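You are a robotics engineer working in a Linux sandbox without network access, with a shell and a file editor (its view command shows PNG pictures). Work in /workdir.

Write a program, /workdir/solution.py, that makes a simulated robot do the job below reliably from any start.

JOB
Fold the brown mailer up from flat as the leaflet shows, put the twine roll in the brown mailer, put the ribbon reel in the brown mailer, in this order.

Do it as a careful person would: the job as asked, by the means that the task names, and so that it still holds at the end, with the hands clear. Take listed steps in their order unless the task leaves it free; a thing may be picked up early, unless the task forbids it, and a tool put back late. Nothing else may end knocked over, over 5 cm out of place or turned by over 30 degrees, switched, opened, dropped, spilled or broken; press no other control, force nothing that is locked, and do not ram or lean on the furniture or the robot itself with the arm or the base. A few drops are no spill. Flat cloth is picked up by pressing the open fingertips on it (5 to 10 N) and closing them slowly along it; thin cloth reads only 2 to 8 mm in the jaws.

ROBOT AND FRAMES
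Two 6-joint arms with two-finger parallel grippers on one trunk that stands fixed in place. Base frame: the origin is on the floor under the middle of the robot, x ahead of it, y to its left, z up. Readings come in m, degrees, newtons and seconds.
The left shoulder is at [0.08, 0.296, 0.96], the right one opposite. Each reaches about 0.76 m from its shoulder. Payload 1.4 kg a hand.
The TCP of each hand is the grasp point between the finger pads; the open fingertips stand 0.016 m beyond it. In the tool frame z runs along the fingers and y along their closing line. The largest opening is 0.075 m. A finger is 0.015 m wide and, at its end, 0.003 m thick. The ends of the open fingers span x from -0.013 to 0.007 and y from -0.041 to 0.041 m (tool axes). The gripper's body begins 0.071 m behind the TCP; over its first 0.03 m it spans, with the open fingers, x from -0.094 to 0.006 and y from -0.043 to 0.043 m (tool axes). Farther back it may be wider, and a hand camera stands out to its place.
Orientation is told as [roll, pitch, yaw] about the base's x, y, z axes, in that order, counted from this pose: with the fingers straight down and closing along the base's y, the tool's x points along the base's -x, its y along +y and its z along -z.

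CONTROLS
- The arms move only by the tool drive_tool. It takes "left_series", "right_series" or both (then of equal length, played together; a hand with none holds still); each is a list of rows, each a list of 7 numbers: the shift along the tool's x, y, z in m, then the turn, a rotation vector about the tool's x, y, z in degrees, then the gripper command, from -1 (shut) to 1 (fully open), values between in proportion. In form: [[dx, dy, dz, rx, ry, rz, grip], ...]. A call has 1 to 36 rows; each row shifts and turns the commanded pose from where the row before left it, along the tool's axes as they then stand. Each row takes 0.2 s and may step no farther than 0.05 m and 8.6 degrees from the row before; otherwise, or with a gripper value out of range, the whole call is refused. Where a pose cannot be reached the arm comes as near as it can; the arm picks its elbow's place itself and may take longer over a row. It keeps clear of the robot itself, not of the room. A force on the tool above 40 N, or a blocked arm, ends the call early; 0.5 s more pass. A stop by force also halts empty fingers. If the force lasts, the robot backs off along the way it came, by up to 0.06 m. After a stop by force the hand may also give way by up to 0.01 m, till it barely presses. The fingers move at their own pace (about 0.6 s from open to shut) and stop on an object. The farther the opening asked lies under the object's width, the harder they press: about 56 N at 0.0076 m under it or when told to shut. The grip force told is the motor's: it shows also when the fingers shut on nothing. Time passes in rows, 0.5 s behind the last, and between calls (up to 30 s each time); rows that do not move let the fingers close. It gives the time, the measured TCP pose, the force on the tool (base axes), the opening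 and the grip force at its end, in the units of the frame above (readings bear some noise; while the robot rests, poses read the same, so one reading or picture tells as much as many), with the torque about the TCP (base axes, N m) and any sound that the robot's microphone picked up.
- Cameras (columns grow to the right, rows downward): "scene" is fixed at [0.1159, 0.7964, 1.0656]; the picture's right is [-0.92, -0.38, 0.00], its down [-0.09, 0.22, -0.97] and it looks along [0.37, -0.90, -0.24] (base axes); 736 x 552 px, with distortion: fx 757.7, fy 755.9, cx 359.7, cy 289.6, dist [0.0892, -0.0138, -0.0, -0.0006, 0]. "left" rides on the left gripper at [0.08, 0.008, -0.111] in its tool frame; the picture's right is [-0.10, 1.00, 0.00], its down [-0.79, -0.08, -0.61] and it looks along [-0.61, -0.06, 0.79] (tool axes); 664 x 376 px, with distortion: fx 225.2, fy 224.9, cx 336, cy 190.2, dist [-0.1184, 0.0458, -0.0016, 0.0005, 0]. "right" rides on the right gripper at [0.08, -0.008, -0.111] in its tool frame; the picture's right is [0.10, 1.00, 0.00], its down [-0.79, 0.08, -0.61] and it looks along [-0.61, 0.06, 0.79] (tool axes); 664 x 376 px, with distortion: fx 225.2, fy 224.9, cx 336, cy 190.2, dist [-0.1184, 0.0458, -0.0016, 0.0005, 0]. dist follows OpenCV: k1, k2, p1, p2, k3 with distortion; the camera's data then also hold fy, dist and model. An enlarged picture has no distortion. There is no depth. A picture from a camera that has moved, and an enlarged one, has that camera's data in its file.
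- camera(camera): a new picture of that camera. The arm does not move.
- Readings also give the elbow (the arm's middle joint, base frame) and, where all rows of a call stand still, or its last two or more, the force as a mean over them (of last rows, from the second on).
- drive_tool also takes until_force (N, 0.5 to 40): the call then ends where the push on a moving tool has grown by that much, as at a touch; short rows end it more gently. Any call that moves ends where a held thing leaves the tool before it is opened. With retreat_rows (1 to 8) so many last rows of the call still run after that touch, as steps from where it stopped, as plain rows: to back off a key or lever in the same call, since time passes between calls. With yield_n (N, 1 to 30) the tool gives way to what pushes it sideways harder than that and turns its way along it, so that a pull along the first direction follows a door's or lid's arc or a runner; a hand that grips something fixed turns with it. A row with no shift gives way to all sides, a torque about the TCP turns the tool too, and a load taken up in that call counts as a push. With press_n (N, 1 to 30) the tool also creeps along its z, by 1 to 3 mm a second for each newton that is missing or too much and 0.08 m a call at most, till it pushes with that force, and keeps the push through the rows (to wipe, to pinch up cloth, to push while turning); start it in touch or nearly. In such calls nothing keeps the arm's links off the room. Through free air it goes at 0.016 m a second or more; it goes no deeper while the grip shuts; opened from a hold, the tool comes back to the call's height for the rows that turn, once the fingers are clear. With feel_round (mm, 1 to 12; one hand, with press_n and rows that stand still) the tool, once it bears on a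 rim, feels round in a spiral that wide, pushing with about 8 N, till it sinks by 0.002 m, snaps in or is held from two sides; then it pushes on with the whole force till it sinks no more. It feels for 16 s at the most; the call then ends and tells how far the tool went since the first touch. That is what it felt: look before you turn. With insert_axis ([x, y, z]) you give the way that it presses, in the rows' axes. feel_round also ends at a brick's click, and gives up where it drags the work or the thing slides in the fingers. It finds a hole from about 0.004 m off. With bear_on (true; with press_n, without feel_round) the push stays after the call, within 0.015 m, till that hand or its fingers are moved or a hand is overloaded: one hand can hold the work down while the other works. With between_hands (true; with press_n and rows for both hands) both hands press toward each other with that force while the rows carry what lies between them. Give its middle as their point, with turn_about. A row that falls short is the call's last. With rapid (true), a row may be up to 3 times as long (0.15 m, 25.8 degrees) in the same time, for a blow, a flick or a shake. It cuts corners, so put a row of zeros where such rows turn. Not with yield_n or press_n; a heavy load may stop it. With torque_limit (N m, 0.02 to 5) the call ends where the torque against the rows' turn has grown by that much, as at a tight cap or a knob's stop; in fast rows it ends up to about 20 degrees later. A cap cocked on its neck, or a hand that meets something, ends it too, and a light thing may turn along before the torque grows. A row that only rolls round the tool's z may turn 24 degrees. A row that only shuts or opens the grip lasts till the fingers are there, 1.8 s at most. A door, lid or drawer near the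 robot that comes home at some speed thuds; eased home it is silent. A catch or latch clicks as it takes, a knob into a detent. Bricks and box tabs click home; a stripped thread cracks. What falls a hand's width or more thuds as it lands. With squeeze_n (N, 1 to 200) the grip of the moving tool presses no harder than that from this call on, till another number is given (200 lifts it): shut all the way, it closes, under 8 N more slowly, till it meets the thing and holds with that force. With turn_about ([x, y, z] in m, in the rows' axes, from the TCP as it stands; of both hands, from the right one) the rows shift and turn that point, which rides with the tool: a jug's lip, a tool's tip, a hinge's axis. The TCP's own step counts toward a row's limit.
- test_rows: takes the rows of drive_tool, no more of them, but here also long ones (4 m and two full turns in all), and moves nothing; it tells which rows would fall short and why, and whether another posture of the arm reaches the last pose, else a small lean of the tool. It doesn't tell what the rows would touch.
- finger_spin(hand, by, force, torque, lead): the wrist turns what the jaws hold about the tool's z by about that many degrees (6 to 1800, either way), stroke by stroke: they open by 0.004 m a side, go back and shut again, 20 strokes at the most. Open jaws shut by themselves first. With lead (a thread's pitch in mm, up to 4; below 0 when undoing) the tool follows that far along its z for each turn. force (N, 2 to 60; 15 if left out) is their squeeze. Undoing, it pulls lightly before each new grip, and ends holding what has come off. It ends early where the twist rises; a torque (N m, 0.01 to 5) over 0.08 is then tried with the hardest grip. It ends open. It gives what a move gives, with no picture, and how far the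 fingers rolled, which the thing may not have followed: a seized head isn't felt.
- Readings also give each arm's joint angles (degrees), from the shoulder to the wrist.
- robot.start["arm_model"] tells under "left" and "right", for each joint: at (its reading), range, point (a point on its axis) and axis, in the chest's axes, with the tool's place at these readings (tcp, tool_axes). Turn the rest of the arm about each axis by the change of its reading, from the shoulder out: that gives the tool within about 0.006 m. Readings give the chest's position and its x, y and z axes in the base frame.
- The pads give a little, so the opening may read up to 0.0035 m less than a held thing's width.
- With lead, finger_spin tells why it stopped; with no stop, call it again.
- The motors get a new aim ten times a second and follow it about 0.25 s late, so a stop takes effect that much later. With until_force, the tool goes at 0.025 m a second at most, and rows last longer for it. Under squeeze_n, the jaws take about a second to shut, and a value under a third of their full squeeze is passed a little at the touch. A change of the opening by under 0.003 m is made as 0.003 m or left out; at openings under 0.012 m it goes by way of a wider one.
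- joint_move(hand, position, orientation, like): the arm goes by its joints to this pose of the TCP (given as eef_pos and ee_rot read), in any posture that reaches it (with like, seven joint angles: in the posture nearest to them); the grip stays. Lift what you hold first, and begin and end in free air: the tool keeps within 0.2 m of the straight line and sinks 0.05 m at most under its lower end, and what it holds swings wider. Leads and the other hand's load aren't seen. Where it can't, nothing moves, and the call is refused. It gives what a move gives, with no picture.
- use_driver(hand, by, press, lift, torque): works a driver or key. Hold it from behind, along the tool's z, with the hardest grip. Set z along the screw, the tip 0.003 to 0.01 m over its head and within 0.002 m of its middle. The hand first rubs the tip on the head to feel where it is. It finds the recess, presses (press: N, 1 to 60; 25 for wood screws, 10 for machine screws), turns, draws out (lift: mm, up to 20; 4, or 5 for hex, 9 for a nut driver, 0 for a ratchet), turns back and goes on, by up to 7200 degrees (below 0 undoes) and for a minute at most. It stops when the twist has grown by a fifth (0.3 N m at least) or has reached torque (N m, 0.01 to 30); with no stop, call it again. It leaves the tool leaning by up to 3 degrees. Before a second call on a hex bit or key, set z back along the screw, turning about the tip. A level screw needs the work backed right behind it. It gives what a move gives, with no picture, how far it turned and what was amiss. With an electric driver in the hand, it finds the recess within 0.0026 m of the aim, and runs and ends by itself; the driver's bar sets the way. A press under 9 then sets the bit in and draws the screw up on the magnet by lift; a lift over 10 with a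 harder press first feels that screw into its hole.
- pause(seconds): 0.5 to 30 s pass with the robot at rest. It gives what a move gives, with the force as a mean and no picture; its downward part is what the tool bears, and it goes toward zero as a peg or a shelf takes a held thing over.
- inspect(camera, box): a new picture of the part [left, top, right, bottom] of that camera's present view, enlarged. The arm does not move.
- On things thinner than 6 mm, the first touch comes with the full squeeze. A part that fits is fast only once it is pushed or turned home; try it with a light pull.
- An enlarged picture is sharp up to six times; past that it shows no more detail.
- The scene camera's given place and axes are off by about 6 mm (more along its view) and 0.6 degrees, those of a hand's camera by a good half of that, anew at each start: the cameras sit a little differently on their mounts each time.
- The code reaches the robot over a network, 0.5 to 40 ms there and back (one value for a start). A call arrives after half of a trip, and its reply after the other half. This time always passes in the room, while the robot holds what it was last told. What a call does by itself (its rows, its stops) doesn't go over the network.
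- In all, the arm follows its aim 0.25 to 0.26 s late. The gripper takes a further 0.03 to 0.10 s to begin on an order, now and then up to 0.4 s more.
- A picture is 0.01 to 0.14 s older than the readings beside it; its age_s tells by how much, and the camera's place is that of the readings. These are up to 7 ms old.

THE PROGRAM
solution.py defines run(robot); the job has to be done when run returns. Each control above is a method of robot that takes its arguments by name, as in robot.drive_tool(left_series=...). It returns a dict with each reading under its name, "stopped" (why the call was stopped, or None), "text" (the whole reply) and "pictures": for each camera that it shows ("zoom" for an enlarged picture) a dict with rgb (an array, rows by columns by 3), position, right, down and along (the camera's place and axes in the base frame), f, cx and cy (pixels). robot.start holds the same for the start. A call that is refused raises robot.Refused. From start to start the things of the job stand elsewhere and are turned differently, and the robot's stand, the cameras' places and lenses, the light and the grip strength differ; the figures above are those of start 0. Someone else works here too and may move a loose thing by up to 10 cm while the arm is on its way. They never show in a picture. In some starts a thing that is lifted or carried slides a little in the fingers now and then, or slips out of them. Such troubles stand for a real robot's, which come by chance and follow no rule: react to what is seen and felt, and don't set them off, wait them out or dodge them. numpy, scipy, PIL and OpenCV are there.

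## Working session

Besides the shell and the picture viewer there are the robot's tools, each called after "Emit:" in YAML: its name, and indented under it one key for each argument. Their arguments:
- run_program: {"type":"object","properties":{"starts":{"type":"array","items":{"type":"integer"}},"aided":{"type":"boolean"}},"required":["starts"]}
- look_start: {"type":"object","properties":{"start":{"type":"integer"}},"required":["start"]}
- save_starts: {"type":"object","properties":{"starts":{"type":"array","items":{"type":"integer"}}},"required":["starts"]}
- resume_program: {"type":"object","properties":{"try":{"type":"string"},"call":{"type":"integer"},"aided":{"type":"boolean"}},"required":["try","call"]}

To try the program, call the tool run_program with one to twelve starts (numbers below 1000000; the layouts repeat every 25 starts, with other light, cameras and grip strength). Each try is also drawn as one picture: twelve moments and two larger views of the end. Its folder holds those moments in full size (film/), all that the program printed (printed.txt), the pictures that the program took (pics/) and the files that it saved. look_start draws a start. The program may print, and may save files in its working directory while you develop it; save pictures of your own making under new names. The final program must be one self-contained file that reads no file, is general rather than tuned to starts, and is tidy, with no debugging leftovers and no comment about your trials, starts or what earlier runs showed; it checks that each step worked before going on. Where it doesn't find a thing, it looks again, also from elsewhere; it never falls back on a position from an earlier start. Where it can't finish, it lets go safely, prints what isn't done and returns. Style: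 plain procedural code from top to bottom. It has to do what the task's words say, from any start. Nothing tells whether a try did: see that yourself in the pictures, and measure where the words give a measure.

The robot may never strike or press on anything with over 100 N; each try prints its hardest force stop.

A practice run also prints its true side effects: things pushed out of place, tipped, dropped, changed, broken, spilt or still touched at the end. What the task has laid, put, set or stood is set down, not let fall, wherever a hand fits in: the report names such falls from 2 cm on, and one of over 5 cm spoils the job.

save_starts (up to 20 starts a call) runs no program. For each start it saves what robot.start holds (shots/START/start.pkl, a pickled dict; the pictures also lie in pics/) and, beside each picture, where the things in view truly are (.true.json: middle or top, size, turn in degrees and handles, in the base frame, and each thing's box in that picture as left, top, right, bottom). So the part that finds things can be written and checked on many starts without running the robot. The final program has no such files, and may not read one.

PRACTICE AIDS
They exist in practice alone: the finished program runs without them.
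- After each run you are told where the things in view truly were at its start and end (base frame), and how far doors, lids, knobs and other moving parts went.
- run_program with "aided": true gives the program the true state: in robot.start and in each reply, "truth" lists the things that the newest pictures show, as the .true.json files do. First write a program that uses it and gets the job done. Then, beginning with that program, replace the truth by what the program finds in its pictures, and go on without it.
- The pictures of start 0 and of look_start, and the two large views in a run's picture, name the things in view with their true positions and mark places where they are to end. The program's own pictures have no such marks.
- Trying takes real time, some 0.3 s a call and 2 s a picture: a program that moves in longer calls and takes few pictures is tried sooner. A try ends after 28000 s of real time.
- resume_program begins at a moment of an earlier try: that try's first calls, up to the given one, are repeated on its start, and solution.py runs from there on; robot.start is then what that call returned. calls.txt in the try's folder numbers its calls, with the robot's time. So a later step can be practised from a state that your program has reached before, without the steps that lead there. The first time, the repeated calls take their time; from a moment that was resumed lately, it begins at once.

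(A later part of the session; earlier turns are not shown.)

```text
truly, parts that move: brown mailer left back ear turns from 90 (shut) to 0 (open) degrees: 0 at the start, 0 to 146 on the way, 89.4 at the end; brown mailer left lid wing turns from 90 (shut) to 0 (open) degrees: 0 at the start, 0 to 0.2 on the way, 0.1 at the end; brown mailer left outer wall turns from 90 (shut) to 0 (open) degrees: -0 at the start, -0.2 to 90.5 on the way, 89.5 at the end; brown mailer left wall top turns from 90 (shut) to 0 (open) degrees: -0 at the start, -0.1 to 99.1 on the way, 94.9 at the end; brown mailer left inner wall turns from 90 (shut) to 0 (open) degrees: -0 at the start, -0.1 to 110.8 on the way, 84.3 at the end; brown mailer back wall turns from 90 (shut) to 0 (open) degrees: -0 at the start, -0.1 to 130 on the way, 89.5 at the end; brown mailer lid turns from 90 (shut) to 0 (open) degrees: -0 at the start, -14.6 to 11.4 on the way, 0 at the end; brown mailer left front ear turns from 90 (shut) to 0 (open) degrees: -0 at the start, -23.6 to 162.4 on the way, 89.4 at the end
The mailer is folded, with the twine roll and the ribbon reel in it.

start 110: the program ran to its end; ended at 1165 s after 763 calls; force stops 1, the hardest at 40 N; side effects: none; picture: runs/066_start110/film.png
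truly, at the start (base frame, m): brown mailer middle [0.405, 0.015, 0.741], turned -76.0 degrees; twine roll middle [0.451, 0.285, 0.759], turned -15.0 degrees; brown mailer inside top [0.409, 0.016, 0.743], turned -76.0 degrees; ribbon reel middle [0.593, -0.148, 0.75], turned -171.0 degrees; wooden tray middle [0.465, 0.545, 0.754], turned -90.0 degrees; brown mailer left inner wall middle [0.364, 0.184, 0.741], turned to -0.0 degrees (shut 90.0, open 0.0); brown mailer left wall top middle [0.371, 0.156, 0.741], turned to -0.0 degrees (shut 90.0, open 0.0); brown mailer right inner wall middle [0.446, -0.154, 0.741], turned to -0.0 degrees (shut 90.0, open 0.0); brown mailer right front ear middle [0.356, -0.107, 0.741], turned to -0.0 degrees (shut 90.0, open 0.0); brown mailer left outer wall middle [0.378, 0.127, 0.741], turned to -0.0 degrees (shut 90.0, open 0.0); brown mailer right wall top middle [0.439, -0.125, 0.741], turned to -0.0 degrees (shut 90.0, open 0.0); brown mailer left front ear middle [0.306, 0.102, 0.741], turned to -0.0 degrees (shut 90.0, open 0.0)
truly, at the end (base frame, m): brown mailer middle [0.47, 0.013, 0.741], turned -92.0 degrees; twine roll middle [0.478, 0.05, 0.762], turned -17.0 degrees; brown mailer inside top [0.474, 0.013, 0.743], turned -92.0 degrees; ribbon reel middle [0.465, -0.012, 0.753], turned -172.0 degrees; brown mailer left lid wing middle [0.526, 0.107, 0.845], turned to 0.3 degrees (shut 90.0, open 0.0); brown mailer left wall top middle [0.473, 0.098, 0.794], turned to 94.7 degrees (shut 90.0, open 0.0); brown mailer right lid wing middle [0.52, -0.085, 0.845], turned to -0.8 degrees (shut 90.0, open 0.0); brown mailer left outer wall middle [0.473, 0.101, 0.768], turned to 89.5 degrees (shut 90.0, open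 0.0); wooden tray middle [0.465, 0.545, 0.754], turned -90.0 degrees; brown mailer right wall top middle [0.467, -0.072, 0.794], turned to 93.0 degrees (shut 90.0, open 0.0); brown mailer left inner wall middle [0.472, 0.094, 0.768], turned to 84.5 degrees (shut 90.0, open 0.0); brown mailer right outer wall middle [0.467, -0.076, 0.768], turned to 89.5 degrees (shut 90.0, open 0.0); brown mailer right inner wall middle [0.467, -0.069, 0.768], turned to 86.2 degrees (shut 90.0, open 0.0); brown mailer tuck flap middle [0.517, 0.011, 0.916], turned to 16.5 degrees (shut 90.0, open 0.0); brown mailer front wall middle [0.418, 0.014, 0.768], turned to 89.3 degrees (shut 90.0, open 0.0); brown mailer lid middle [0.523, 0.011, 0.844], turned to -0.2 degrees (shut 90.0, open 0.0)
truly, parts that move: brown mailer left inner wall turns from 90 (shut) to 0 (open) degrees: -0 at the start, -0 to 110.3 on the way, 84.5 at the end; brown mailer left wall top turns from 90 (shut) to 0 (open) degrees: -0 at the start, -0 to 98.8 on the way, 94.7 at the end; brown mailer right inner wall turns from 90 (shut) to 0 (open) degrees: -0 at the start, -0.1 to 109.8 on the way, 86.2 at the end; brown mailer right front ear turns from 90 (shut) to 0 (open) degrees: -0 at the start, -27.8 to 157.4 on the way, 89.4 at the end; brown mailer left outer wall turns from 90 (shut) to 0 (open) degrees: -0 at the start, -0.2 to 90.5 on the way, 89.5 at the end; brown mailer right wall top turns from 90 (shut) to 0 (open) degrees: -0 at the start, -0.1 to 98 on the way, 93 at the end; brown mailer left front ear turns from 90 (shut) to 0 (open) degrees: -0 at the start, -27.8 to 160.2 on the way, 89.4 at the end; brown mailer left back ear turns from 90 (shut) to 0 (open) degrees: 0 at the start, 0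 to 148.4 on the way, 89.4 at the end
The mailer is folded, with the twine roll and the ribbon reel in it.

start 111: the program ran to its end; ended at 1379 s after 894 calls; force stops 1, the hardest at 40 N; side effects: none; picture: runs/066_start111/film.png
truly, at the start (base frame, m): brown mailer middle [0.358, -0.084, 0.741], turned -109.0 degrees; twine roll middle [0.346, 0.263, 0.759], turned -31.0 degrees; brown mailer inside top [0.362, -0.085, 0.743], turned -109.0 degrees; ribbon reel middle [0.344, -0.329, 0.75], turned -43.0 degrees; brown mailer right wall top middle [0.311, -0.221, 0.741], turned to -0.0 degrees (shut 90.0, open 0.0); brown mailer right outer wall middle [0.321, -0.193, 0.741], turned to -0.0 degrees (shut 90.0, open 0.0); brown mailer right inner wall middle [0.302, -0.248, 0.741], turned to -0.0 degrees (shut 90.0, open 0.0); brown mailer left front ear middle [0.32, 0.042, 0.741], turned to -0.0 degrees (shut 90.0, open 0.0); brown mailer right back ear middle [0.396, -0.21, 0.741], turned to 0.0 degrees (shut 90.0, open 0.0); brown mailer right front ear middle [0.251, -0.161, 0.741], turned to -0.0 degrees (shut 90.0, open 0.0); brown mailer front wall middle [0.284, -0.059, 0.741], turned to 0.0 degrees (shut 90.0, open 0.0); brown mailer left outer wall middle [0.395, 0.025, 0.741], turned to -0.0 degrees (shut 90.0, open 0.0); brown mailer left wall top middle [0.404, 0.053, 0.741], turned to -0.0 degrees (shut 90.0, open 0.0); brown mailer left inner wall middle [0.414, 0.081, 0.741], turned to -0.0 degrees (shut 90.0, open 0.0); brown mailer right lid wing middle [0.474, -0.225, 0.741], turned to 0.0 degrees (shut 90.0, open 0.0); brown mailer back wall middle [0.432, -0.109, 0.741], turned to -0.0 degrees (shut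 90.0, open 0.0)
truly, at the end (base frame, m): brown mailer middle [0.465, -0.03, 0.742], turned -81.0 degrees; twine roll middle [0.468, 0.006, 0.762], turned -22.0 degrees; brown mailer inside top [0.469, -0.03, 0.743], turned -81.0 degrees; ribbon reel middle [0.463, -0.057, 0.753], turned -33.0 degrees; wooden tray middle [0.415, 0.495, 0.754], turned -90.0 degrees; brown mailer right wall top middle [0.478, -0.114, 0.794], turned to 92.9 degrees (shut 90.0, open 0.0); brown mailer right front ear middle [0.449, -0.119, 0.767], turned to 89.4 degrees (shut 90.0, open 0.0); brown mailer right lid wing middle [0.537, -0.116, 0.845], turned to 0.2 degrees (shut 90.0, open 0.0); brown mailer right outer wall middle [0.479, -0.118, 0.768], turned to 89.5 degrees (shut 90.0, open 0.0); brown mailer right inner wall middle [0.478, -0.111, 0.768], turned to 86.3 degrees (shut 90.0, open 0.0); brown mailer left lid wing middle [0.506, 0.074, 0.845], turned to 0.2 degrees (shut 90.0, open 0.0); brown mailer right back ear middle [0.507, -0.11, 0.767], turned to 89.4 degrees (shut 90.0, open 0.0); brown mailer left wall top middle [0.451, 0.054, 0.794], turned to 95.0 degrees (shut 90.0, open 0.0); brown mailer left outer wall middle [0.451, 0.057, 0.768], turned to 89.5 degrees (shut 90.0, open 0.0); brown mailer front wall middle [0.414, -0.039, 0.768], turned to 89.5 degrees (shut 90.0, open 0.0); brown mailer left inner wall middle [0.452, 0.05, 0.768], turned to 84.2 degrees (shut 90.0, open 0.0)
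truly, parts that move: brown mailer right wall top turns from 90 (shut) to 0 (open) degrees: -0 at the start, -0 to 98.1 on the way, 92.9 at the end; brown mailer right outer wall turns from 90 (shut) to 0 (open) degrees: -0 at the start, -0.3 to 90.5 on the way, 89.5 at the end; brown mailer right inner wall turns from 90 (shut) to 0 (open) degrees: -0 at the start, -0.1 to 110.5 on the way, 86.3 at the end; brown mailer left front ear turns from 90 (shut) to 0 (open) degrees: -0 at the start, -22.1 to 158.9 on the way, 89.4 at the end; brown mailer right back ear turns from 90 (shut) to 0 (open) degrees: 0 at the start, 0 to 144 on the way, 89.4 at the end; brown mailer right front ear turns from 90 (shut) to 0 (open) degrees: -0 at the start, -22.1 to 161.9 on the way, 89.4 at the end; brown mailer front wall turns from 90 (shut) to 0 (open) degrees: 0 at the start, 0 to 144.1 on the way, 89.5 at the end; brown mailer left outer wall turns from 90 (shut) to 0 (open) degrees: -0 at the start, -0.3 to 90.5 on the way, 89.5 at the end
The mailer is folded, with the twine roll and the ribbon reel in it.

start 112: the program ran to its end; ended at 1092 s after 700 calls; force stops 0; side effects: none; picture: runs/066_start112/film.png
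truly, at the start (base frame, m): brown mailer middle [0.514, 0.12, 0.741], turned 52.0 degrees; twine roll middle [0.568, 0.309, 0.759], turned -20.0 degrees; brown mailer inside top [0.511, 0.123, 0.743], turned 52.0 degrees; ribbon reel middle [0.563, -0.144, 0.75], turned 29.0 degrees; wooden tray middle [0.515, 0.595, 0.754], turned -90.0 degrees; brown mailer tuck flap middle [0.334, 0.259, 0.741], turned to -0.0 degrees (shut 90.0, open 0.0); brown mailer right lid wing middle [0.45, 0.291, 0.741], turned to 0.0 degrees (shut 90.0, open 0.0); brown mailer lid middle [0.392, 0.215, 0.741], turned to -0.0 degrees (shut 90.0, open 0.0); brown mailer right back ear middle [0.519, 0.252, 0.741], turned to 0.0 degrees (shut 90.0, open 0.0)
truly, at the end (base frame, m): brown mailer middle [0.464, 0.01, 0.742], turned -98.0 degrees; twine roll middle [0.473, 0.047, 0.762], turned -22.0 degrees; brown mailer inside top [0.468, 0.009, 0.743], turned -98.0 degrees; ribbon reel middle [0.455, -0.013, 0.753], turned 23.0 degrees; brown mailer right lid wing middle [0.502, -0.093, 0.845], turned to -0.2 degrees (shut 90.0, open 0.0); brown mailer left wall top middle [0.476, 0.094, 0.794], turned to 95.0 degrees (shut 90.0, open 0.0); brown mailer left lid wing middle [0.529, 0.098, 0.845], turned to 0.3 degrees (shut 90.0, open 0.0); brown mailer right wall top middle [0.452, -0.074, 0.794], turned to 93.1 degrees (shut 90.0, open 0.0); brown mailer left outer wall middle [0.476, 0.098, 0.768], turned to 89.5 degrees (shut 90.0, open 0.0); brown mailer right outer wall middle [0.451, -0.078, 0.768], turned to 89.5 degrees (shut 90.0, open 0.0); brown mailer left inner wall middle [0.475, 0.091, 0.768], turned to 84.2 degrees (shut 90.0, open 0.0); brown mailer right inner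 wall middle [0.452, -0.071, 0.768], turned to 86.1 degrees (shut 90.0, open 0.0); brown mailer tuck flap middle [0.51, 0.003, 0.916], turned to 17.0 degrees (shut 90.0, open 0.0); brown mailer front wall middle [0.413, 0.017, 0.768], turned to 90.1 degrees (shut 90.0, open 0.0); wooden tray middle [0.515, 0.595, 0.754], turned -90.0 degrees; brown mailer lid middle [0.516, 0.003, 0.844], turned to -0.1 degrees (shut 90.0, open 0.0)
truly, parts that move: brown mailer tuck flap turns from 90 (shut) to 0 (open) degrees: -0 at the start, -0 to 42.6 on the way, 17 at the end; brown mailer right lid wing turns from 90 (shut) to 0 (open) degrees: 0 at the start, -0.4 to 0.4 on the way, -0.2 at the end; brown mailer lid turns from 90 (shut) to 0 (open) degrees: -0 at the start, -7.8 to 11.8 on the way, -0.1 at the end; brown mailer right back ear turns from 90 (shut) to 0 (open) degrees: 0 at the start, 0 to 138.3 on the way, 89.4 at the end; brown mailer left lid wing turns from 90 (shut) to 0 (open) degrees: 0 at the start, 0 to 0.6 on the way, 0.3 at the end; brown mailer back wall turns from 90 (shut) to 0 (open) degrees: -0 at the start, -0.1 to 126.6 on the way, 89.5 at the end; brown mailer left back ear turns from 90 (shut) to 0 (open) degrees: 0 at the start, 0 to 150.4 on the way, 89.4 at the end; brown mailer right outer wall turns from 90 (shut) to 0 (open) degrees: -0 at the start, -0.3 to 90.4 on the way, 89.5 at the end
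The mailer is folded, with the twine roll and the ribbon reel in it.

start 113: the program ran to its end; ended at 257 s after 244 calls; force stops 0; side effects: none; picture: runs/066_start113/film.png
truly, at the start (base frame, m): brown mailer middle [0.419, 0.014, 0.741], turned -22.0 degrees; twine roll middle [0.48, 0.331, 0.759], turned 39.0 degrees; brown mailer inside top [0.42, 0.018, 0.743], turned -22.0 degrees; ribbon reel middle [0.32, -0.25, 0.75], turned -41.0 degrees; brown mailer front wall middle [0.389, -0.058, 0.741], turned to 0.0 degrees (shut 90.0, open 0.0); brown mailer left front ear middle [0.29, -0.016, 0.741], turned to -0.0 degrees (shut 90.0, open 0.0); brown mailer right front ear middle [0.489, -0.098, 0.741], turned to -0.0 degrees (shut 90.0, open 0.0); brown mailer left outer wall middle [0.312, 0.057, 0.741], turned to -0.0 degrees (shut 90.0, open 0.0); wooden tray middle [0.465, 0.595, 0.754], turned -90.0 degrees; brown mailer left wall top middle [0.285, 0.069, 0.741], turned to -0.0 degrees (shut 90.0, open 0.0); brown mailer left inner wall middle [0.258, 0.08, 0.741], turned to -0.0 degrees (shut 90.0, open 0.0); brown mailer right outer wall middle [0.525, -0.03, 0.741], turned to -0.0 degrees (shut 90.0, open 0.0); brown mailer right wall top middle [0.553, -0.041, 0.741], turned to -0.0 degrees (shut 90.0, open 0.0); brown mailer back wall middle [0.448, 0.086, 0.741], turned to -0.0 degrees (shut 90.0, open 0.0); brown mailer left back ear middle [0.348, 0.125, 0.741], turned to 0.0 degrees (shut 90.0, open 0.0); brown mailer right inner wall middle [0.58, -0.052, 0.741], turned to -0.0 degrees (shut 90.0, open 0.0)
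truly, at the end (base frame, m): brown mailer middle [0.411, 0.028, 0.742], turned -4.0 degrees; twine roll middle [0.587, 0.397, 0.759], turned 37.0 degrees; brown mailer inside top [0.411, 0.032, 0.743], turned -4.0 degrees; ribbon reel middle [0.32, -0.25, 0.75], turned -41.0 degrees; brown mailer tuck flap middle [0.427, 0.255, 0.742], turned to -0.0 degrees (shut 90.0, open 0.0); brown mailer left lid wing middle [0.326, 0.19, 0.742], turned to 0.4 degrees (shut 90.0, open 0.0); brown mailer lid middle [0.422, 0.182, 0.742], turned to 0.1 degrees (shut 90.0, open 0.0); brown mailer left back ear middle [0.31, 0.112, 0.742], turned to 0.4 degrees (shut 90.0, open 0.0); brown mailer back wall middle [0.417, 0.106, 0.742], turned to -0.0 degrees (shut 90.0, open 0.0); brown mailer right lid wing middle [0.518, 0.176, 0.742], turned to 0.2 degrees (shut 90.0, open 0.0); brown mailer front wall middle [0.405, -0.049, 0.742], turned to 0.0 degrees (shut 90.0, open 0.0); brown mailer left front ear middle [0.299, -0.041, 0.742], turned to 0.5 degrees (shut 90.0, open 0.0); wooden tray middle [0.465, 0.595, 0.754], turned -90.0 degrees; brown mailer left outer wall middle [0.296, 0.036, 0.742], turned to 0.4 degrees (shut 90.0, open 0.0); brown mailer left wall top middle [0.267, 0.039, 0.742], turned to -0.0 degrees (shut 90.0, open 0.0); brown mailer left inner wall middle [0.238, 0.041, 0.742], turned to -0.0 degrees (shut 90.0, open 0.0)
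truly, parts that move: brown mailer front wall turns from 90 (shut) to 0 (open) degrees: 0 at the start, 0 to 0 on the way, 0 at the end; brown mailer left front ear turns from 90 (shut) to 0 (open) degrees: -0 at the start, -0 to 0.5 on the way, 0.5 at the end; brown mailer right front ear turns from 90 (shut) to 0 (open) degrees: -0 at the start, -0 to 0.1 on the way, 0.1 at the end; brown mailer left outer wall turns from 90 (shut) to 0 (open) degrees: -0 at the start, -0 to 0.4 on the way, 0.4 at the end; brown mailer left wall top turns from 90 (shut) to 0 (open) degrees: -0 at the start, -0 to -0 on the way, -0 at the end; brown mailer left inner wall turns from 90 (shut) to 0 (open) degrees: -0 at the start, -0 to -0 on the way, -0 at the end; brown mailer right outer wall turns from 90 (shut) to 0 (open) degrees: -0 at the start, -0 to -0 on the way, 0 at the end; brown mailer right wall top turns from 90 (shut) to 0 (open) degrees: -0 at the start, -0 to -0 on the way, -0 at the end
Stopped, because the ribbon reel could not be set aside. Not done: fold the mailer, put the twine roll in the mailer, put the ribbon reel in the mailer.

start 116: the program ran to its end; ended at 1133 s after 731 calls; force stops 0; side effects: none; picture: runs/066_start116/film.png
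truly, at the start (base frame, m): brown mailer middle [0.416, 0.136, 0.741], turned 29.0 degrees; twine roll middle [0.385, 0.407, 0.759], turned 68.0 degrees; brown mailer inside top [0.414, 0.14, 0.743], turned 29.0 degrees; ribbon reel middle [0.467, -0.243, 0.75], turned -133.0 degrees; brown mailer lid middle [0.34, 0.271, 0.741], turned to -0.0 degrees (shut 90.0, open 0.0); brown mailer tuck flap middle [0.305, 0.335, 0.741], turned to -0.0 degrees (shut 90.0, open 0.0); brown mailer right lid wing middle [0.424, 0.319, 0.741], turned to 0.0 degrees (shut 90.0, open 0.0); brown mailer back wall middle [0.377, 0.205, 0.741], turned to -0.0 degrees (shut 90.0, open 0.0); brown mailer left lid wing middle [0.256, 0.225, 0.741], turned to 0.0 degrees (shut 90.0, open 0.0); brown mailer left inner wall middle [0.264, 0.052, 0.741], turned to -0.0 degrees (shut 90.0, open 0.0); brown mailer left front ear middle [0.359, 0.017, 0.741], turned to -0.0 degrees (shut 90.0, open 0.0); brown mailer left wall top middle [0.289, 0.066, 0.741], turned to -0.0 degrees (shut 90.0, open 0.0); brown mailer right back ear middle [0.472, 0.256, 0.741], turned to 0.0 degrees (shut 90.0, open 0.0); brown mailer left outer wall middle [0.315, 0.08, 0.741], turned to -0.0 degrees (shut 90.0, open 0.0); brown mailer left back ear middle [0.285, 0.151, 0.741], turned to 0.0 degrees (shut 90.0, open 0.0); brown mailer right outer wall middle [0.516, 0.193, 0.741], turned to -0.0 degrees (shut 90.0, open 0.0)
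truly, at the end (base frame, m): brown mailer middle [0.479, 0.004, 0.742], turned -87.0 degrees; twine roll middle [0.479, 0.04, 0.762], turned 65.0 degrees; brown mailer inside top [0.483, 0.004, 0.743], turned -87.0 degrees; ribbon reel middle [0.478, -0.024, 0.753], turned -130.0 degrees; brown mailer left lid wing middle [0.526, 0.103, 0.845], turned to 0.3 degrees (shut 90.0, open 0.0); brown mailer left wall top middle [0.474, 0.089, 0.794], turned to 95.0 degrees (shut 90.0, open 0.0); brown mailer left outer wall middle [0.474, 0.093, 0.768], turned to 89.5 degrees (shut 90.0, open 0.0); brown mailer right lid wing middle [0.537, -0.089, 0.845], turned to -0.4 degrees (shut 90.0, open 0.0); brown mailer right wall top middle [0.484, -0.081, 0.794], turned to 93.7 degrees (shut 90.0, open 0.0); brown mailer left inner wall middle [0.474, 0.085, 0.768], turned to 84.2 degrees (shut 90.0, open 0.0); brown mailer right outer wall middle [0.484, -0.084, 0.768], turned to 89.5 degrees (shut 90.0, open 0.0); brown mailer right inner wall middle [0.483, -0.077, 0.768], turned to 85.5 degrees (shut 90.0, open 0.0); wooden tray middle [0.465, 0.595, 0.754], turned -90.0 degrees; brown mailer right back ear middle [0.513, -0.079, 0.767], turned to 89.4 degrees (shut 90.0, open 0.0); brown mailer tuck flap middle [0.525, 0.007, 0.916], turned to 17.9 degrees (shut 90.0, open 0.0); brown mailer front wall middle [0.427, 0.001, 0.768], turned to 89.4 degrees (shut 90.0, open 0.0)
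truly, parts that move: brown mailer lid turns from 90 (shut) to 0 (open) degrees: -0 at the start, -12.1 to 11.6 on the way, -0.2 at the end; brown mailer tuck flap turns from 90 (shut) to 0 (open) degrees: -0 at the start, -0 to 35.4 on the way, 17.9 at the end; brown mailer right lid wing turns from 90 (shut) to 0 (open) degrees: 0 at the start, -0.6 to 0.6 on the way, -0.4 at the end; brown mailer back wall turns from 90 (shut) to 0 (open) degrees: -0 at the start, -0.1 to 128.7 on the way, 89.4 at the end; brown mailer left lid wing turns from 90 (shut) to 0 (open) degrees: 0 at the start, 0 to 0.6 on the way, 0.3 at the end; brown mailer left inner wall turns from 90 (shut) to 0 (open) degrees: -0 at the start, -0.4 to 111.3 on the way, 84.2 at the end; brown mailer left front ear turns from 90 (shut) to 0 (open) degrees: -0 at the start, -24.3 to 159.3 on the way, 89.4 at the end; brown mailer left wall top turns from 90 (shut) to 0 (open) degrees: -0 at the start, -0.6 to 98.9 on the way, 95 at the end
The mailer is folded, with the twine roll and the ribbon reel in it.

start 118: the program ran to its end; ended at 1081 s after 708 calls; force stops 0; side effects: none; picture: runs/066_start118/film.png
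truly, at the start (base frame, m): brown mailer middle [0.485, 0.187, 0.741], turned 157.0 degrees; twine roll middle [0.508, 0.414, 0.759], turned 128.0 degrees; brown mailer inside top [0.483, 0.183, 0.743], turned 157.0 degrees; ribbon reel middle [0.504, -0.103, 0.75], turned -80.0 degrees; wooden tray middle [0.465, 0.645, 0.754], turned -90.0 degrees; brown mailer right front ear middle [0.415, 0.299, 0.741], turned to -0.0 degrees (shut 90.0, open 0.0); brown mailer right inner wall middle [0.324, 0.254, 0.741], turned to -0.0 degrees (shut 90.0, open 0.0); brown mailer tuck flap middle [0.397, -0.022, 0.741], turned to -0.0 degrees (shut 90.0, open 0.0); brown mailer right wall top middle [0.351, 0.243, 0.741], turned to -0.0 degrees (shut 90.0, open 0.0)
truly, at the end (base frame, m): brown mailer middle [0.443, 0.024, 0.742], turned -92.0 degrees; twine roll middle [0.453, 0.062, 0.762], turned 123.0 degrees; brown mailer inside top [0.447, 0.023, 0.743], turned -92.0 degrees; ribbon reel middle [0.436, -0.001, 0.753], turned -83.0 degrees; brown mailer left lid wing middle [0.5, 0.117, 0.845], turned to 0.4 degrees (shut 90.0, open 0.0); brown mailer left wall top middle [0.447, 0.109, 0.794], turned to 95.0 degrees (shut 90.0, open 0.0); brown mailer left outer wall middle [0.447, 0.112, 0.768], turned to 89.5 degrees (shut 90.0, open 0.0); brown mailer left inner wall middle [0.446, 0.105, 0.768], turned to 84.2 degrees (shut 90.0, open 0.0); brown mailer right lid wing middle [0.492, -0.075, 0.845], turned to 0.2 degrees (shut 90.0, open 0.0); brown mailer right wall top middle [0.44, -0.062, 0.794], turned to 93.7 degrees (shut 90.0, open 0.0); brown mailer right outer wall middle [0.439, -0.065, 0.768], turned to 89.5 degrees (shut 90.0, open 0.0);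 brown mailer tuck flap middle [0.49, 0.022, 0.916], turned to 16.2 degrees (shut 90.0, open 0.0); brown mailer right inner wall middle [0.44, -0.058, 0.768], turned to 85.5 degrees (shut 90.0, open 0.0); brown mailer front wall middle [0.391, 0.026, 0.768], turned to 89.4 degrees (shut 90.0, open 0.0); brown mailer lid middle [0.496, 0.021, 0.844], turned to -0.2 degrees (shut 90.0, open 0.0); brown mailer back wall middle [0.495, 0.021, 0.768], turned to 89.4 degrees (shut 90.0, open 0.0)
truly, parts that move: brown mailer right front ear turns from 90 (shut) to 0 (open) degrees: -0 at the start, -28.4 to 164.3 on the way, 89.4 at the end; brown mailer right inner wall turns from 90 (shut) to 0 (open) degrees: -0 at the start, -0.1 to 109.9 on the way, 85.5 at the end; brown mailer tuck flap turns from 90 (shut) to 0 (open) degrees: -0 at the start, -0 to 41 on the way, 16.2 at the end; brown mailer right wall top turns from 90 (shut) to 0 (open) degrees: -0 at the start, -0 to 98.1 on the way, 93.7 at the end; brown mailer right outer wall turns from 90 (shut) to 0 (open) degrees: -0 at the start, -0.3 to 90.4 on the way, 89.5 at the end; brown mailer right back ear turns from 90 (shut) to 0 (open) degrees: 0 at the start, 0 to 144.9 on the way, 89.4 at the end; brown mailer front wall turns from 90 (shut) to 0 (open) degrees: 0 at the start, 0 to 147 on the way, 89.4 at the end; brown mailer back wall turns from 90 (shut) to 0 (open) degrees: -0 at the start, -0.1 to 127.9 on the way, 89.4 at the end
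The mailer is folded, with the twine roll and the ribbon reel in it.

start 119: the program ran to its end; ended at 1174 s after 766 calls; force stops 0; side effects: none; picture: runs/066_start119/film.png
truly, at the start (base frame, m): brown mailer middle [0.387, 0.114, 0.741], turned 49.0 degrees; twine roll middle [0.4, 0.378, 0.759], turned 59.0 degrees; brown mailer inside top [0.384, 0.116, 0.743], turned 49.0 degrees; ribbon reel middle [0.398, -0.122, 0.75], turned -21.0 degrees; brown mailer left inner wall middle [0.273, -0.017, 0.741], turned to -0.0 degrees (shut 90.0, open 0.0); brown mailer left wall top middle [0.292, 0.005, 0.741], turned to -0.0 degrees (shut 90.0, open 0.0); brown mailer left outer wall middle [0.311, 0.027, 0.741], turned to -0.0 degrees (shut 90.0, open 0.0); brown mailer left front ear middle [0.374, -0.017, 0.741], turned to -0.0 degrees (shut 90.0, open 0.0); brown mailer left back ear middle [0.259, 0.083, 0.741], turned to 0.0 degrees (shut 90.0, open 0.0); brown mailer left lid wing middle [0.207, 0.143, 0.741], turned to 0.0 degrees (shut 90.0, open 0.0); brown mailer front wall middle [0.445, 0.063, 0.741], turned to 0.0 degrees (shut 90.0, open 0.0); brown mailer back wall middle [0.328, 0.165, 0.741], turned to -0.0 degrees (shut 90.0, open 0.0); wooden tray middle [0.465, 0.595, 0.754], turned -90.0 degrees; brown mailer lid middle [0.27, 0.215, 0.741], turned to -0.0 degrees (shut 90.0, open 0.0); brown mailer tuck flap middle [0.216, 0.263, 0.741], turned to -0.0 degrees (shut 90.0, open 0.0); brown mailer right outer wall middle [0.462, 0.201, 0.741], turned to -0.0 degrees (shut 90.0, open 0.0)
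truly, at the end (base frame, m): brown mailer middle [0.457, 0.014, 0.742], turned -94.0 degrees; twine roll middle [0.47, 0.05, 0.762], turned 53.0 degrees; brown mailer inside top [0.461, 0.014, 0.743], turned -94.0 degrees; ribbon reel middle [0.452, -0.009, 0.753], turned -26.0 degrees; brown mailer left lid wing middle [0.517, 0.106, 0.845], turned to 0.2 degrees (shut 90.0, open 0.0); brown mailer left wall top middle [0.464, 0.099, 0.794], turned to 95.0 degrees (shut 90.0, open 0.0); brown mailer right lid wing middle [0.502, -0.086, 0.845], turned to -0.4 degrees (shut 90.0, open 0.0); brown mailer right wall top middle [0.45, -0.071, 0.794], turned to 93.1 degrees (shut 90.0, open 0.0); brown mailer left outer wall middle [0.464, 0.103, 0.768], turned to 89.5 degrees (shut 90.0, open 0.0); brown mailer left inner wall middle [0.463, 0.095, 0.768], turned to 84.2 degrees (shut 90.0, open 0.0); brown mailer right outer wall middle [0.45, -0.074, 0.768], turned to 89.5 degrees (shut 90.0, open 0.0); brown mailer right inner wall middle [0.451, -0.067, 0.768], turned to 86.1 degrees (shut 90.0, open 0.0); brown mailer tuck flap middle [0.504, 0.011, 0.916], turned to 16.4 degrees (shut 90.0, open 0.0); wooden tray middle [0.465, 0.595, 0.754], turned -90.0 degrees; brown mailer front wall middle [0.406, 0.018, 0.768], turned to 89.6 degrees (shut 90.0, open 0.0); brown mailer lid middle [0.51, 0.01, 0.844], turned to -0.2 degrees (shut 90.0, open 0.0)
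truly, parts that move: brown mailer left inner wall turns from 90 (shut) to 0 (open) degrees: -0 at the start, -0.1 to 110.8 on the way, 84.2 at the end; brown mailer left wall top turns from 90 (shut) to 0 (open) degrees: -0 at the start, -0.4 to 98.9 on the way, 95 at the end; brown mailer left outer wall turns from 90 (shut) to 0 (open) degrees: -0 at the start, -0.2 to 90.5 on the way, 89.5 at the end; brown mailer left front ear turns from 90 (shut) to 0 (open) degrees: -0 at the start, -27.9 to 166.3 on the way, 89.4 at the end; brown mailer left back ear turns from 90 (shut) to 0 (open) degrees: 0 at the start, 0 to 148.1 on the way, 89.4 at the end; brown mailer left lid wing turns from 90 (shut) to 0 (open) degrees: 0 at the start, 0 to 0.4 on the way, 0.2 at the end; brown mailer front wall turns from 90 (shut) to 0 (open) degrees: 0 at the start, 0 to 146.5 on the way, 89.6 at the end; brown mailer back wall turns from 90 (shut) to 0 (open) degrees: -0 at the start, -0.1 to 126.3 on the way, 89.5 at the end
The mailer is folded, with the twine roll and the ribbon reel in it.

start 120: the program ran to its end; ended at 1345 s after 886 calls; force stops 0; side effects: none; picture: runs/066_start120/film.png
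truly, at the start (base frame, m): brown mailer middle [0.365, -0.041, 0.741], turned -126.0 degrees; twine roll middle [0.376, 0.21, 0.759], turned -147.0 degrees; brown mailer inside top [0.368, -0.043, 0.743], turned -126.0 degrees; ribbon reel middle [0.37, -0.292, 0.75], turned -20.0 degrees; brown mailer right wall top middle [0.281, -0.159, 0.741], turned to 0.0 degrees (shut 90.0, open 0.0); brown mailer right outer wall middle [0.298, -0.135, 0.741], turned to -0.0 degrees (shut 90.0, open 0.0); brown mailer right inner wall middle [0.264, -0.182, 0.741], turned to 0.0 degrees (shut 90.0, open 0.0); brown mailer front wall middle [0.302, 0.004, 0.741], turned to 0.0 degrees (shut 90.0, open 0.0); brown mailer right back ear middle [0.365, -0.173, 0.741], turned to 0.0 degrees (shut 90.0, open 0.0); brown mailer left front ear middle [0.365, 0.091, 0.741], turned to -0.0 degrees (shut 90.0, open 0.0); brown mailer right front ear middle [0.24, -0.084, 0.741], turned to -0.0 degrees (shut 90.0, open 0.0); brown mailer right lid wing middle [0.436, -0.209, 0.741], turned to 0.0 degrees (shut 90.0, open 0.0); brown mailer back wall middle [0.429, -0.086, 0.741], turned to -0.0 degrees (shut 90.0, open 0.0); brown mailer left outer wall middle [0.432, 0.053, 0.741], turned to -0.0 degrees (shut 90.0, open 0.0); brown mailer left wall top middle [0.449, 0.077, 0.741], turned to -0.0 degrees (shut 90.0, open 0.0); brown mailer lid middle [0.491, -0.131, 0.741], turned to -0.0 degrees (shut 90.0, open 0.0)
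truly, at the end (base frame, m): brown mailer middle [0.458, -0.004, 0.742], turned -96.0 degrees; twine roll middle [0.469, 0.031, 0.762], turned -152.0 degrees; brown mailer inside top [0.462, -0.004, 0.743], turned -96.0 degrees; ribbon reel middle [0.448, -0.028, 0.753], turned -26.0 degrees; wooden tray middle [0.415, 0.495, 0.754], turned -90.0 degrees; brown mailer right lid wing middle [0.505, -0.105, 0.845], turned to 0.2 degrees (shut 90.0, open 0.0); brown mailer right wall top middle [0.449, -0.089, 0.794], turned to 92.9 degrees (shut 90.0, open 0.0); brown mailer left wall top middle [0.466, 0.081, 0.794], turned to 95.0 degrees (shut 90.0, open 0.0); brown mailer right outer wall middle [0.449, -0.092, 0.768], turned to 89.5 degrees (shut 90.0, open 0.0); brown mailer left lid wing middle [0.524, 0.086, 0.845], turned to 0.2 degrees (shut 90.0, open 0.0); brown mailer right inner wall middle [0.45, -0.085, 0.768], turned to 86.3 degrees (shut 90.0, open 0.0); brown mailer left outer wall middle [0.466, 0.084, 0.768], turned to 89.5 degrees (shut 90.0, open 0.0); brown mailer right back ear middle [0.478, -0.092, 0.766], turned to 89.4 degrees (shut 90.0, open 0.0); brown mailer left inner wall middle [0.466, 0.077, 0.768], turned to 84.2 degrees (shut 90.0, open 0.0); brown mailer tuck flap middle [0.516, -0.01, 0.916], turned to 16.9 degrees (shut 90.0, open 0.0); brown mailer lid middle [0.514, -0.01, 0.844], turned to -7.0 degrees (shut 90.0, open 0.0)
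truly, parts that move: brown mailer right wall top turns from 90 (shut) to 0 (open) degrees: 0 at the start, -0.1 to 98.1 on the way, 92.9 at the end; brown mailer right outer wall turns from 90 (shut) to 0 (open) degrees: -0 at the start, -0.2 to 90.5 on the way, 89.5 at the end; brown mailer right inner wall turns from 90 (shut) to 0 (open) degrees: 0 at the start, -0.1 to 110.5 on the way, 86.3 at the end; brown mailer front wall turns from 90 (shut) to 0 (open) degrees: 0 at the start, 0 to 145 on the way, 89.4 at the end; brown mailer right back ear turns from 90 (shut) to 0 (open) degrees: 0 at the start, 0 to 149.2 on the way, 89.4 at the end; brown mailer left front ear turns from 90 (shut) to 0 (open) degrees: -0 at the start, -24.4 to 161.1 on the way, 89.4 at the end; brown mailer right front ear turns from 90 (shut) to 0 (open) degrees: -0 at the start, -24.4 to 164.5 on the way, 89.4 at the end; brown mailer right lid wing turns from 90 (shut) to 0 (open) degrees: 0 at the start, 0 to 0.3 on the way, 0.2 at the end
The mailer is folded, with the twine roll and the ribbon reel in it.

start 121: the program ran to its end; ended at 517 s after 484 calls; force stops 0; side effects: none; picture: runs/066_start121/film.png
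truly, at the start (base frame, m): brown mailer middle [0.521, -0.139, 0.741], turned 114.0 degrees; twine roll middle [0.442, 0.263, 0.759], turned -50.0 degrees; brown mailer inside top [0.517, -0.141, 0.743], turned 114.0 degrees; ribbon reel middle [0.344, -0.349, 0.75], turned 116.0 degrees; brown mailer tuck flap middle [0.313, -0.231, 0.741], turned to -0.0 degrees (shut 90.0, open 0.0); brown mailer lid middle [0.379, -0.202, 0.741], turned to -0.0 degrees (shut 90.0, open 0.0); brown mailer left lid wing middle [0.417, -0.29, 0.741], turned to 0.0 degrees (shut 90.0, open 0.0); brown mailer right lid wing middle [0.34, -0.114, 0.741], turned to 0.0 degrees (shut 90.0, open 0.0); brown mailer back wall middle [0.449, -0.171, 0.741], turned to -0.0 degrees (shut 90.0, open 0.0); brown mailer left back ear middle [0.494, -0.268, 0.741], turned to 0.0 degrees (shut 90.0, open 0.0); brown mailer right back ear middle [0.408, -0.072, 0.741], turned to 0.0 degrees (shut 90.0, open 0.0); brown mailer right inner wall middle [0.451, 0.02, 0.741], turned to -0.0 degrees (shut 90.0, open 0.0); brown mailer right wall top middle [0.463, -0.007, 0.741], turned to -0.0 degrees (shut 90.0, open 0.0); brown mailer left outer wall middle [0.567, -0.245, 0.741], turned to -0.0 degrees (shut 90.0, open 0.0); brown mailer right outer wall middle [0.475, -0.034, 0.741], turned to -0.0 degrees (shut 90.0, open 0.0); brown mailer left wall top middle [0.579, -0.272, 0.741], turned to -0.0 degrees (shut 90.0, open 0.0)
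truly, at the end (base frame, m): brown mailer middle [0.521, -0.139, 0.741], turned 114.0 degrees; twine roll middle [0.442, 0.263, 0.759], turned -50.0 degrees; brown mailer inside top [0.517, -0.141, 0.743], turned 114.0 degrees; ribbon reel middle [0.668, -0.35, 0.75], turned 116.0 degrees; brown mailer left lid wing middle [0.417, -0.29, 0.741], turned to 0.0 degrees (shut 90.0, open 0.0); brown mailer tuck flap middle [0.313, -0.231, 0.741], turned to -0.0 degrees (shut 90.0, open 0.0); brown mailer lid middle [0.379, -0.202, 0.741], turned to -0.0 degrees (shut 90.0, open 0.0); brown mailer left back ear middle [0.494, -0.268, 0.741], turned to 0.0 degrees (shut 90.0, open 0.0); brown mailer back wall middle [0.449, -0.171, 0.741], turned to -0.0 degrees (shut 90.0, open 0.0); wooden tray middle [0.465, 0.495, 0.754], turned -90.0 degrees; brown mailer right lid wing middle [0.34, -0.114, 0.741], turned to 0.0 degrees (shut 90.0, open 0.0); brown mailer left outer wall middle [0.567, -0.245, 0.741], turned to -0.0 degrees (shut 90.0, open 0.0); brown mailer left wall top middle [0.579, -0.272, 0.741], turned to -0.0 degrees (shut 90.0, open 0.0); brown mailer left inner wall middle [0.591, -0.299, 0.741], turned to -0.0 degrees (shut 90.0, open 0.0); brown mailer right back ear middle [0.408, -0.072, 0.741], turned to 0.0 degrees (shut 90.0, open 0.0); brown mailer left front ear middle [0.634, -0.207, 0.741], turned to -0.0 degrees (shut 90.0, open 0.0)
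truly, parts that move: brown mailer tuck flap turns from 90 (shut) to 0 (open) degrees: -0 at the start, -0 to -0 on the way, -0 at the end; brown mailer lid turns from 90 (shut) to 0 (open) degrees: -0 at the start, -0 to -0 on the way, -0 at the end; brown mailer left lid wing turns from 90 (shut) to 0 (open) degrees: 0 at the start, 0 to 0 on the way, 0 at the end; brown mailer right lid wing turns from 90 (shut) to 0 (open) degrees: 0 at the start, 0 to 0 on the way, 0 at the end; brown mailer back wall turns from 90 (shut) to 0 (open) degrees: -0 at the start, -0 to -0 on the way, -0 at the end; brown mailer left back ear turns from 90 (shut) to 0 (open) degrees: 0 at the start, 0 to 0 on the way, 0 at the end; brown mailer right back ear turns from 90 (shut) to 0 (open) degrees: 0 at the start, 0 to 0 on the way, 0 at the end; brown mailer right inner wall turns from 90 (shut) to 0 (open) degrees: -0 at the start, -0 to -0 on the way, -0 at the end
Stopped, because the ribbon reel could not be set aside. Not done: fold the mailer, put the twine roll in the mailer, put the ribbon reel in the mailer.
```

```bash
cd /workdir
for s in 113 121; do echo == $s; sed 's/  */ /g' runs/066_start$s/log.txt | cut -c1-150 | tail -50; done
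```

```text
== 113
aside twine roll [0.48 0.33] [0.59 0.4 ] [0.06, 0.057]
sight twine roll 1.0 [478.48 329.53] true[480, 328, 19] tilt0
 low 1.0 [477.97 328.08] true[480, 328, 19] tilt0
gripped twine roll w48.8 true[480, 328, 19] tilt0 | | l:[1,-1,26] f[0,1,1]
sight twine roll 1.0 [588.35 395.52] true[588, 393, 19] tilt0
aside ribbon reel [ 0.31 -0.25] [ 0.61 -0.26] [0.087, 0.056]
 !! reach right [ 15. -26. 152. 24. 98. 13.] [ 0.27 -0.25 0.87]
sight ribbon reel 1.0 [ 312.76 -253.36] true[314, -251, 10] tilt0
CUT None ["an: row 3 (row 3: the arm would meet the robot's body; short by 0.008 m and 0.0 degrees)"]
 low 1.0 [ 311.13 -253.95] true[314, -251, 10] tilt0
CUT None ["an: row 1 (row 1: the arm would meet the robot's body; short by 0.011 m and 0.0 degrees)"]
 !! reach right [ 17. -28. 153. 26. 99. 15.] [ 0.26 -0.25 0.87]
sight ribbon reel 1.0 [ 312.62 -253.41] true[314, -251, 10] tilt0
CUT None ["an: row 3 (row 3: the arm would meet the robot's body; short by 0.008 m and 0.0 degrees)"]
 low 1.0 [ 310.99 -253.61] true[314, -251, 10] tilt0
CUT None ["an: row 1 (row 1: the arm would meet the robot's body; short by 0.011 m and 0.0 degrees)"]
 !! reach right [ 15. -14. 158. 7. 97. 13.] [ 0.29 -0.25 0.82]
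 !! reach right [ 17. -28. 154. 26. 98. 14.] [ 0.26 -0.25 0.87]
sight ribbon reel 1.0 [ 312.74 -254.37] true[314, -251, 10] tilt0
CUT None ["an: row 3 (row 3: the arm would meet the robot's body; short by 0.006 m and 0.0 degrees)"]
 low 1.0 [ 310.86 -253.59] true[314, -251, 10] tilt0
CUT None ["an: row 1 (row 1: the arm would meet the robot's body; short by 0.011 m and 0.0 degrees)"]
 !! reach right [ 16. -28. 153. 26. 98. 14.] [ 0.27 -0.25 0.87]
sight ribbon reel 1.0 [ 312.47 -253.31] true[314, -251, 10] tilt0
CUT None ["an: row 3 (row 3: the arm would meet the robot's body; short by 0.006 m and 0.0 degrees)"]
 low 1.0 [ 311.34 -253.73] true[314, -251, 10] tilt0
CUT None ["an: row 1 (row 1: the arm would meet the robot's body; short by 0.011 m and 0.0 degrees)"]
 !! reach right [ 16. -28. 153. 25. 98. 14.] [ 0.27 -0.25 0.87]
sight ribbon reel 1.0 [ 312.61 -253.62] true[314, -251, 10] tilt0
CUT None ["an: row 3 (row 3: the arm would meet the robot's body; short by 0.006 m and 0.0 degrees)"]
 low 1.0 [ 310.76 -253.85] true[314, -251, 10] tilt0
CUT None ["an: row 1 (row 1: the arm would meet the robot's body; short by 0.011 m and 0.0 degrees)"]
 !! reach right [ 17. -28. 153. 26. 98. 15.] [ 0.26 -0.25 0.87]
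sight ribbon reel 1.0 [ 312.44 -253.35] true[314, -251, 10] tilt0
CUT None ["an: row 3 (row 3: the arm would meet the robot's body; short by 0.008 m and 0.0 degrees)"]
 low 1.0 [ 311.07 -253.7 ] true[314, -251, 10] tilt0
CUT None ["an: row 1 (row 1: the arm would meet the robot's body; short by 0.012 m and 0.0 degrees)"]
 !! reach right [ 16. -28. 153. 25. 98. 14.] [ 0.27 -0.25 0.87]
sight ribbon reel 1.0 [ 312.12 -253.47] true[314, -251, 10] tilt0
CUT None ["an: row 3 (row 3: the arm would meet the robot's body; short by 0.01 m and 0.0 degrees)"]
 low 1.0 [ 310.72 -253.44] true[314, -251, 10] tilt0
CUT None ["an: row 1 (row 1: the arm would meet the robot's body; short by 0.011 m and 0.0 degrees)"]
 !! reach right [ 15. -14. 158. 7. 97. 13.] [ 0.28 -0.25 0.82]
 !! reach right [ 17. -29. 154. 26. 98. 15.] [ 0.26 -0.25 0.87]
sight ribbon reel 1.0 [ 312.63 -253.34] true[314, -251, 10] tilt0
CUT None ["an: row 3 (row 3: the arm would meet the robot's body; short by 0.007 m and 0.0 degrees)"]
 low 1.0 [ 311.44 -253.94] true[314, -251, 10] tilt0
CUT None ["an: row 1 (row 1: the arm would meet the robot's body; short by 0.011 m and 0.0 degrees)"]
 !! reach right [ 14. -13. 158. 6. 97. 13.] [ 0.29 -0.25 0.82]
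Stopped, because the ribbon reel could not be set aside. Not done: fold the mailer, put the twine roll in the mailer, put the ribbon reel in the maile
== 121
misfit [0.9 1. 1. 1. ] 24
found twine roll [0.87 1. 0.95 0.64] [445.09 260.48] true[450, 258, 19] tilt0
found ribbon reel [0.21 0.32 1. 0.33] [ 341.77 -354.56] true[343, -353, 10] tilt0
edges [ 0.26 0.7 -0.41 0.34] [ 0.52 -0.15 0.74] 113 [ 0.41 -0.02 0.74] [ 0.44 -0.02 0.74]
== MARK ready call 103 t 117.6
aside ribbon reel [ 0.34 -0.35] [ 0.67 -0.36] [0.055, 0.132, 0.118]
sight ribbon reel 1.0 [ 341.83 -355.56] true[343, -353, 10] tilt0
 low 1.0 [ 341.39 -354.4 ] true[343, -353, 10] tilt0
gripped ribbon reel w52.6 true[343, -353, 10] tilt0 | | r:[0,1,11] f[0,0,1]
sight ribbon reel 0.38 [ 674.17 -363.13] true[667, -359, 10] tilt0
CUT None ['an: row 8 (row 8: joint 4 at its end (1 is at the shoulder); short by 0.006 m and 0.0 degrees)']
found ribbon reel [0.29 0.7 0.3 0.7 0.41 0.69 0.38 0.54] [ 650.71 -333.57] true[667, -359, 10] tilt0
sight ribbon reel 0.38 [ 673.11 -359.09] true[667, -359, 10] tilt0
found ribbon reel [0.31 0.69 0.31 0.71 0.43 0.69 0.4 0.6 ] [ 652.96 -329.29] true[667, -359, 10] tilt0
sight ribbon reel 0.38 [ 672.75 -360.35] true[667, -359, 10] tilt0
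found ribbon reel [0.32 0.7 0.33 0.71 0.43 0.71 0.36 0.59] [ 654.16 -329.45] true[667, -359, 10] tilt0
sight ribbon reel 0.38 [ 672.67 -360.72] true[667, -359, 10] tilt0
found ribbon reel [0.32 0.7 0.33 0.71 0.44 0.72 0.42 0.53] [ 661.91 -347.19] true[667, -359, 10] tilt0
sight ribbon reel 0.38 [ 674.03 -359.7 ] true[667, -359, 10] tilt0
found ribbon reel [0.3 0.69 0.31 0.7 0.4 0.72 0.4 0.53] [ 662. -347.15] true[667, -359, 10] tilt0
sight ribbon reel 0.42 [ 673.37 -360.27] true[667, -359, 10] tilt0
found ribbon reel [0.32 0.71 0.32 0.69 0.39 0.71 0.39 0.61] [ 661.95 -347.38] true[667, -359, 10] tilt0
sight ribbon reel 0.38 [ 673.62 -360.83] true[667, -359, 10] tilt0
found ribbon reel [0.32 0.7 0.31 0.69 0.46 0.71 0.38 0.58] [ 662.22 -347.62] true[667, -359, 10] tilt0
sight ribbon reel 0.37 [ 672.97 -360.28] true[667, -359, 10] tilt0
found ribbon reel [0.32 0.7 0.36 0.7 0.39 0.71 0.38 0.59] [ 661.46 -347.5 ] true[667, -359, 10] tilt0
Stopped, because the ribbon reel could not be set aside. Not done: fold the mailer, put the twine roll in the mailer, put the ribbon reel in the maile
```

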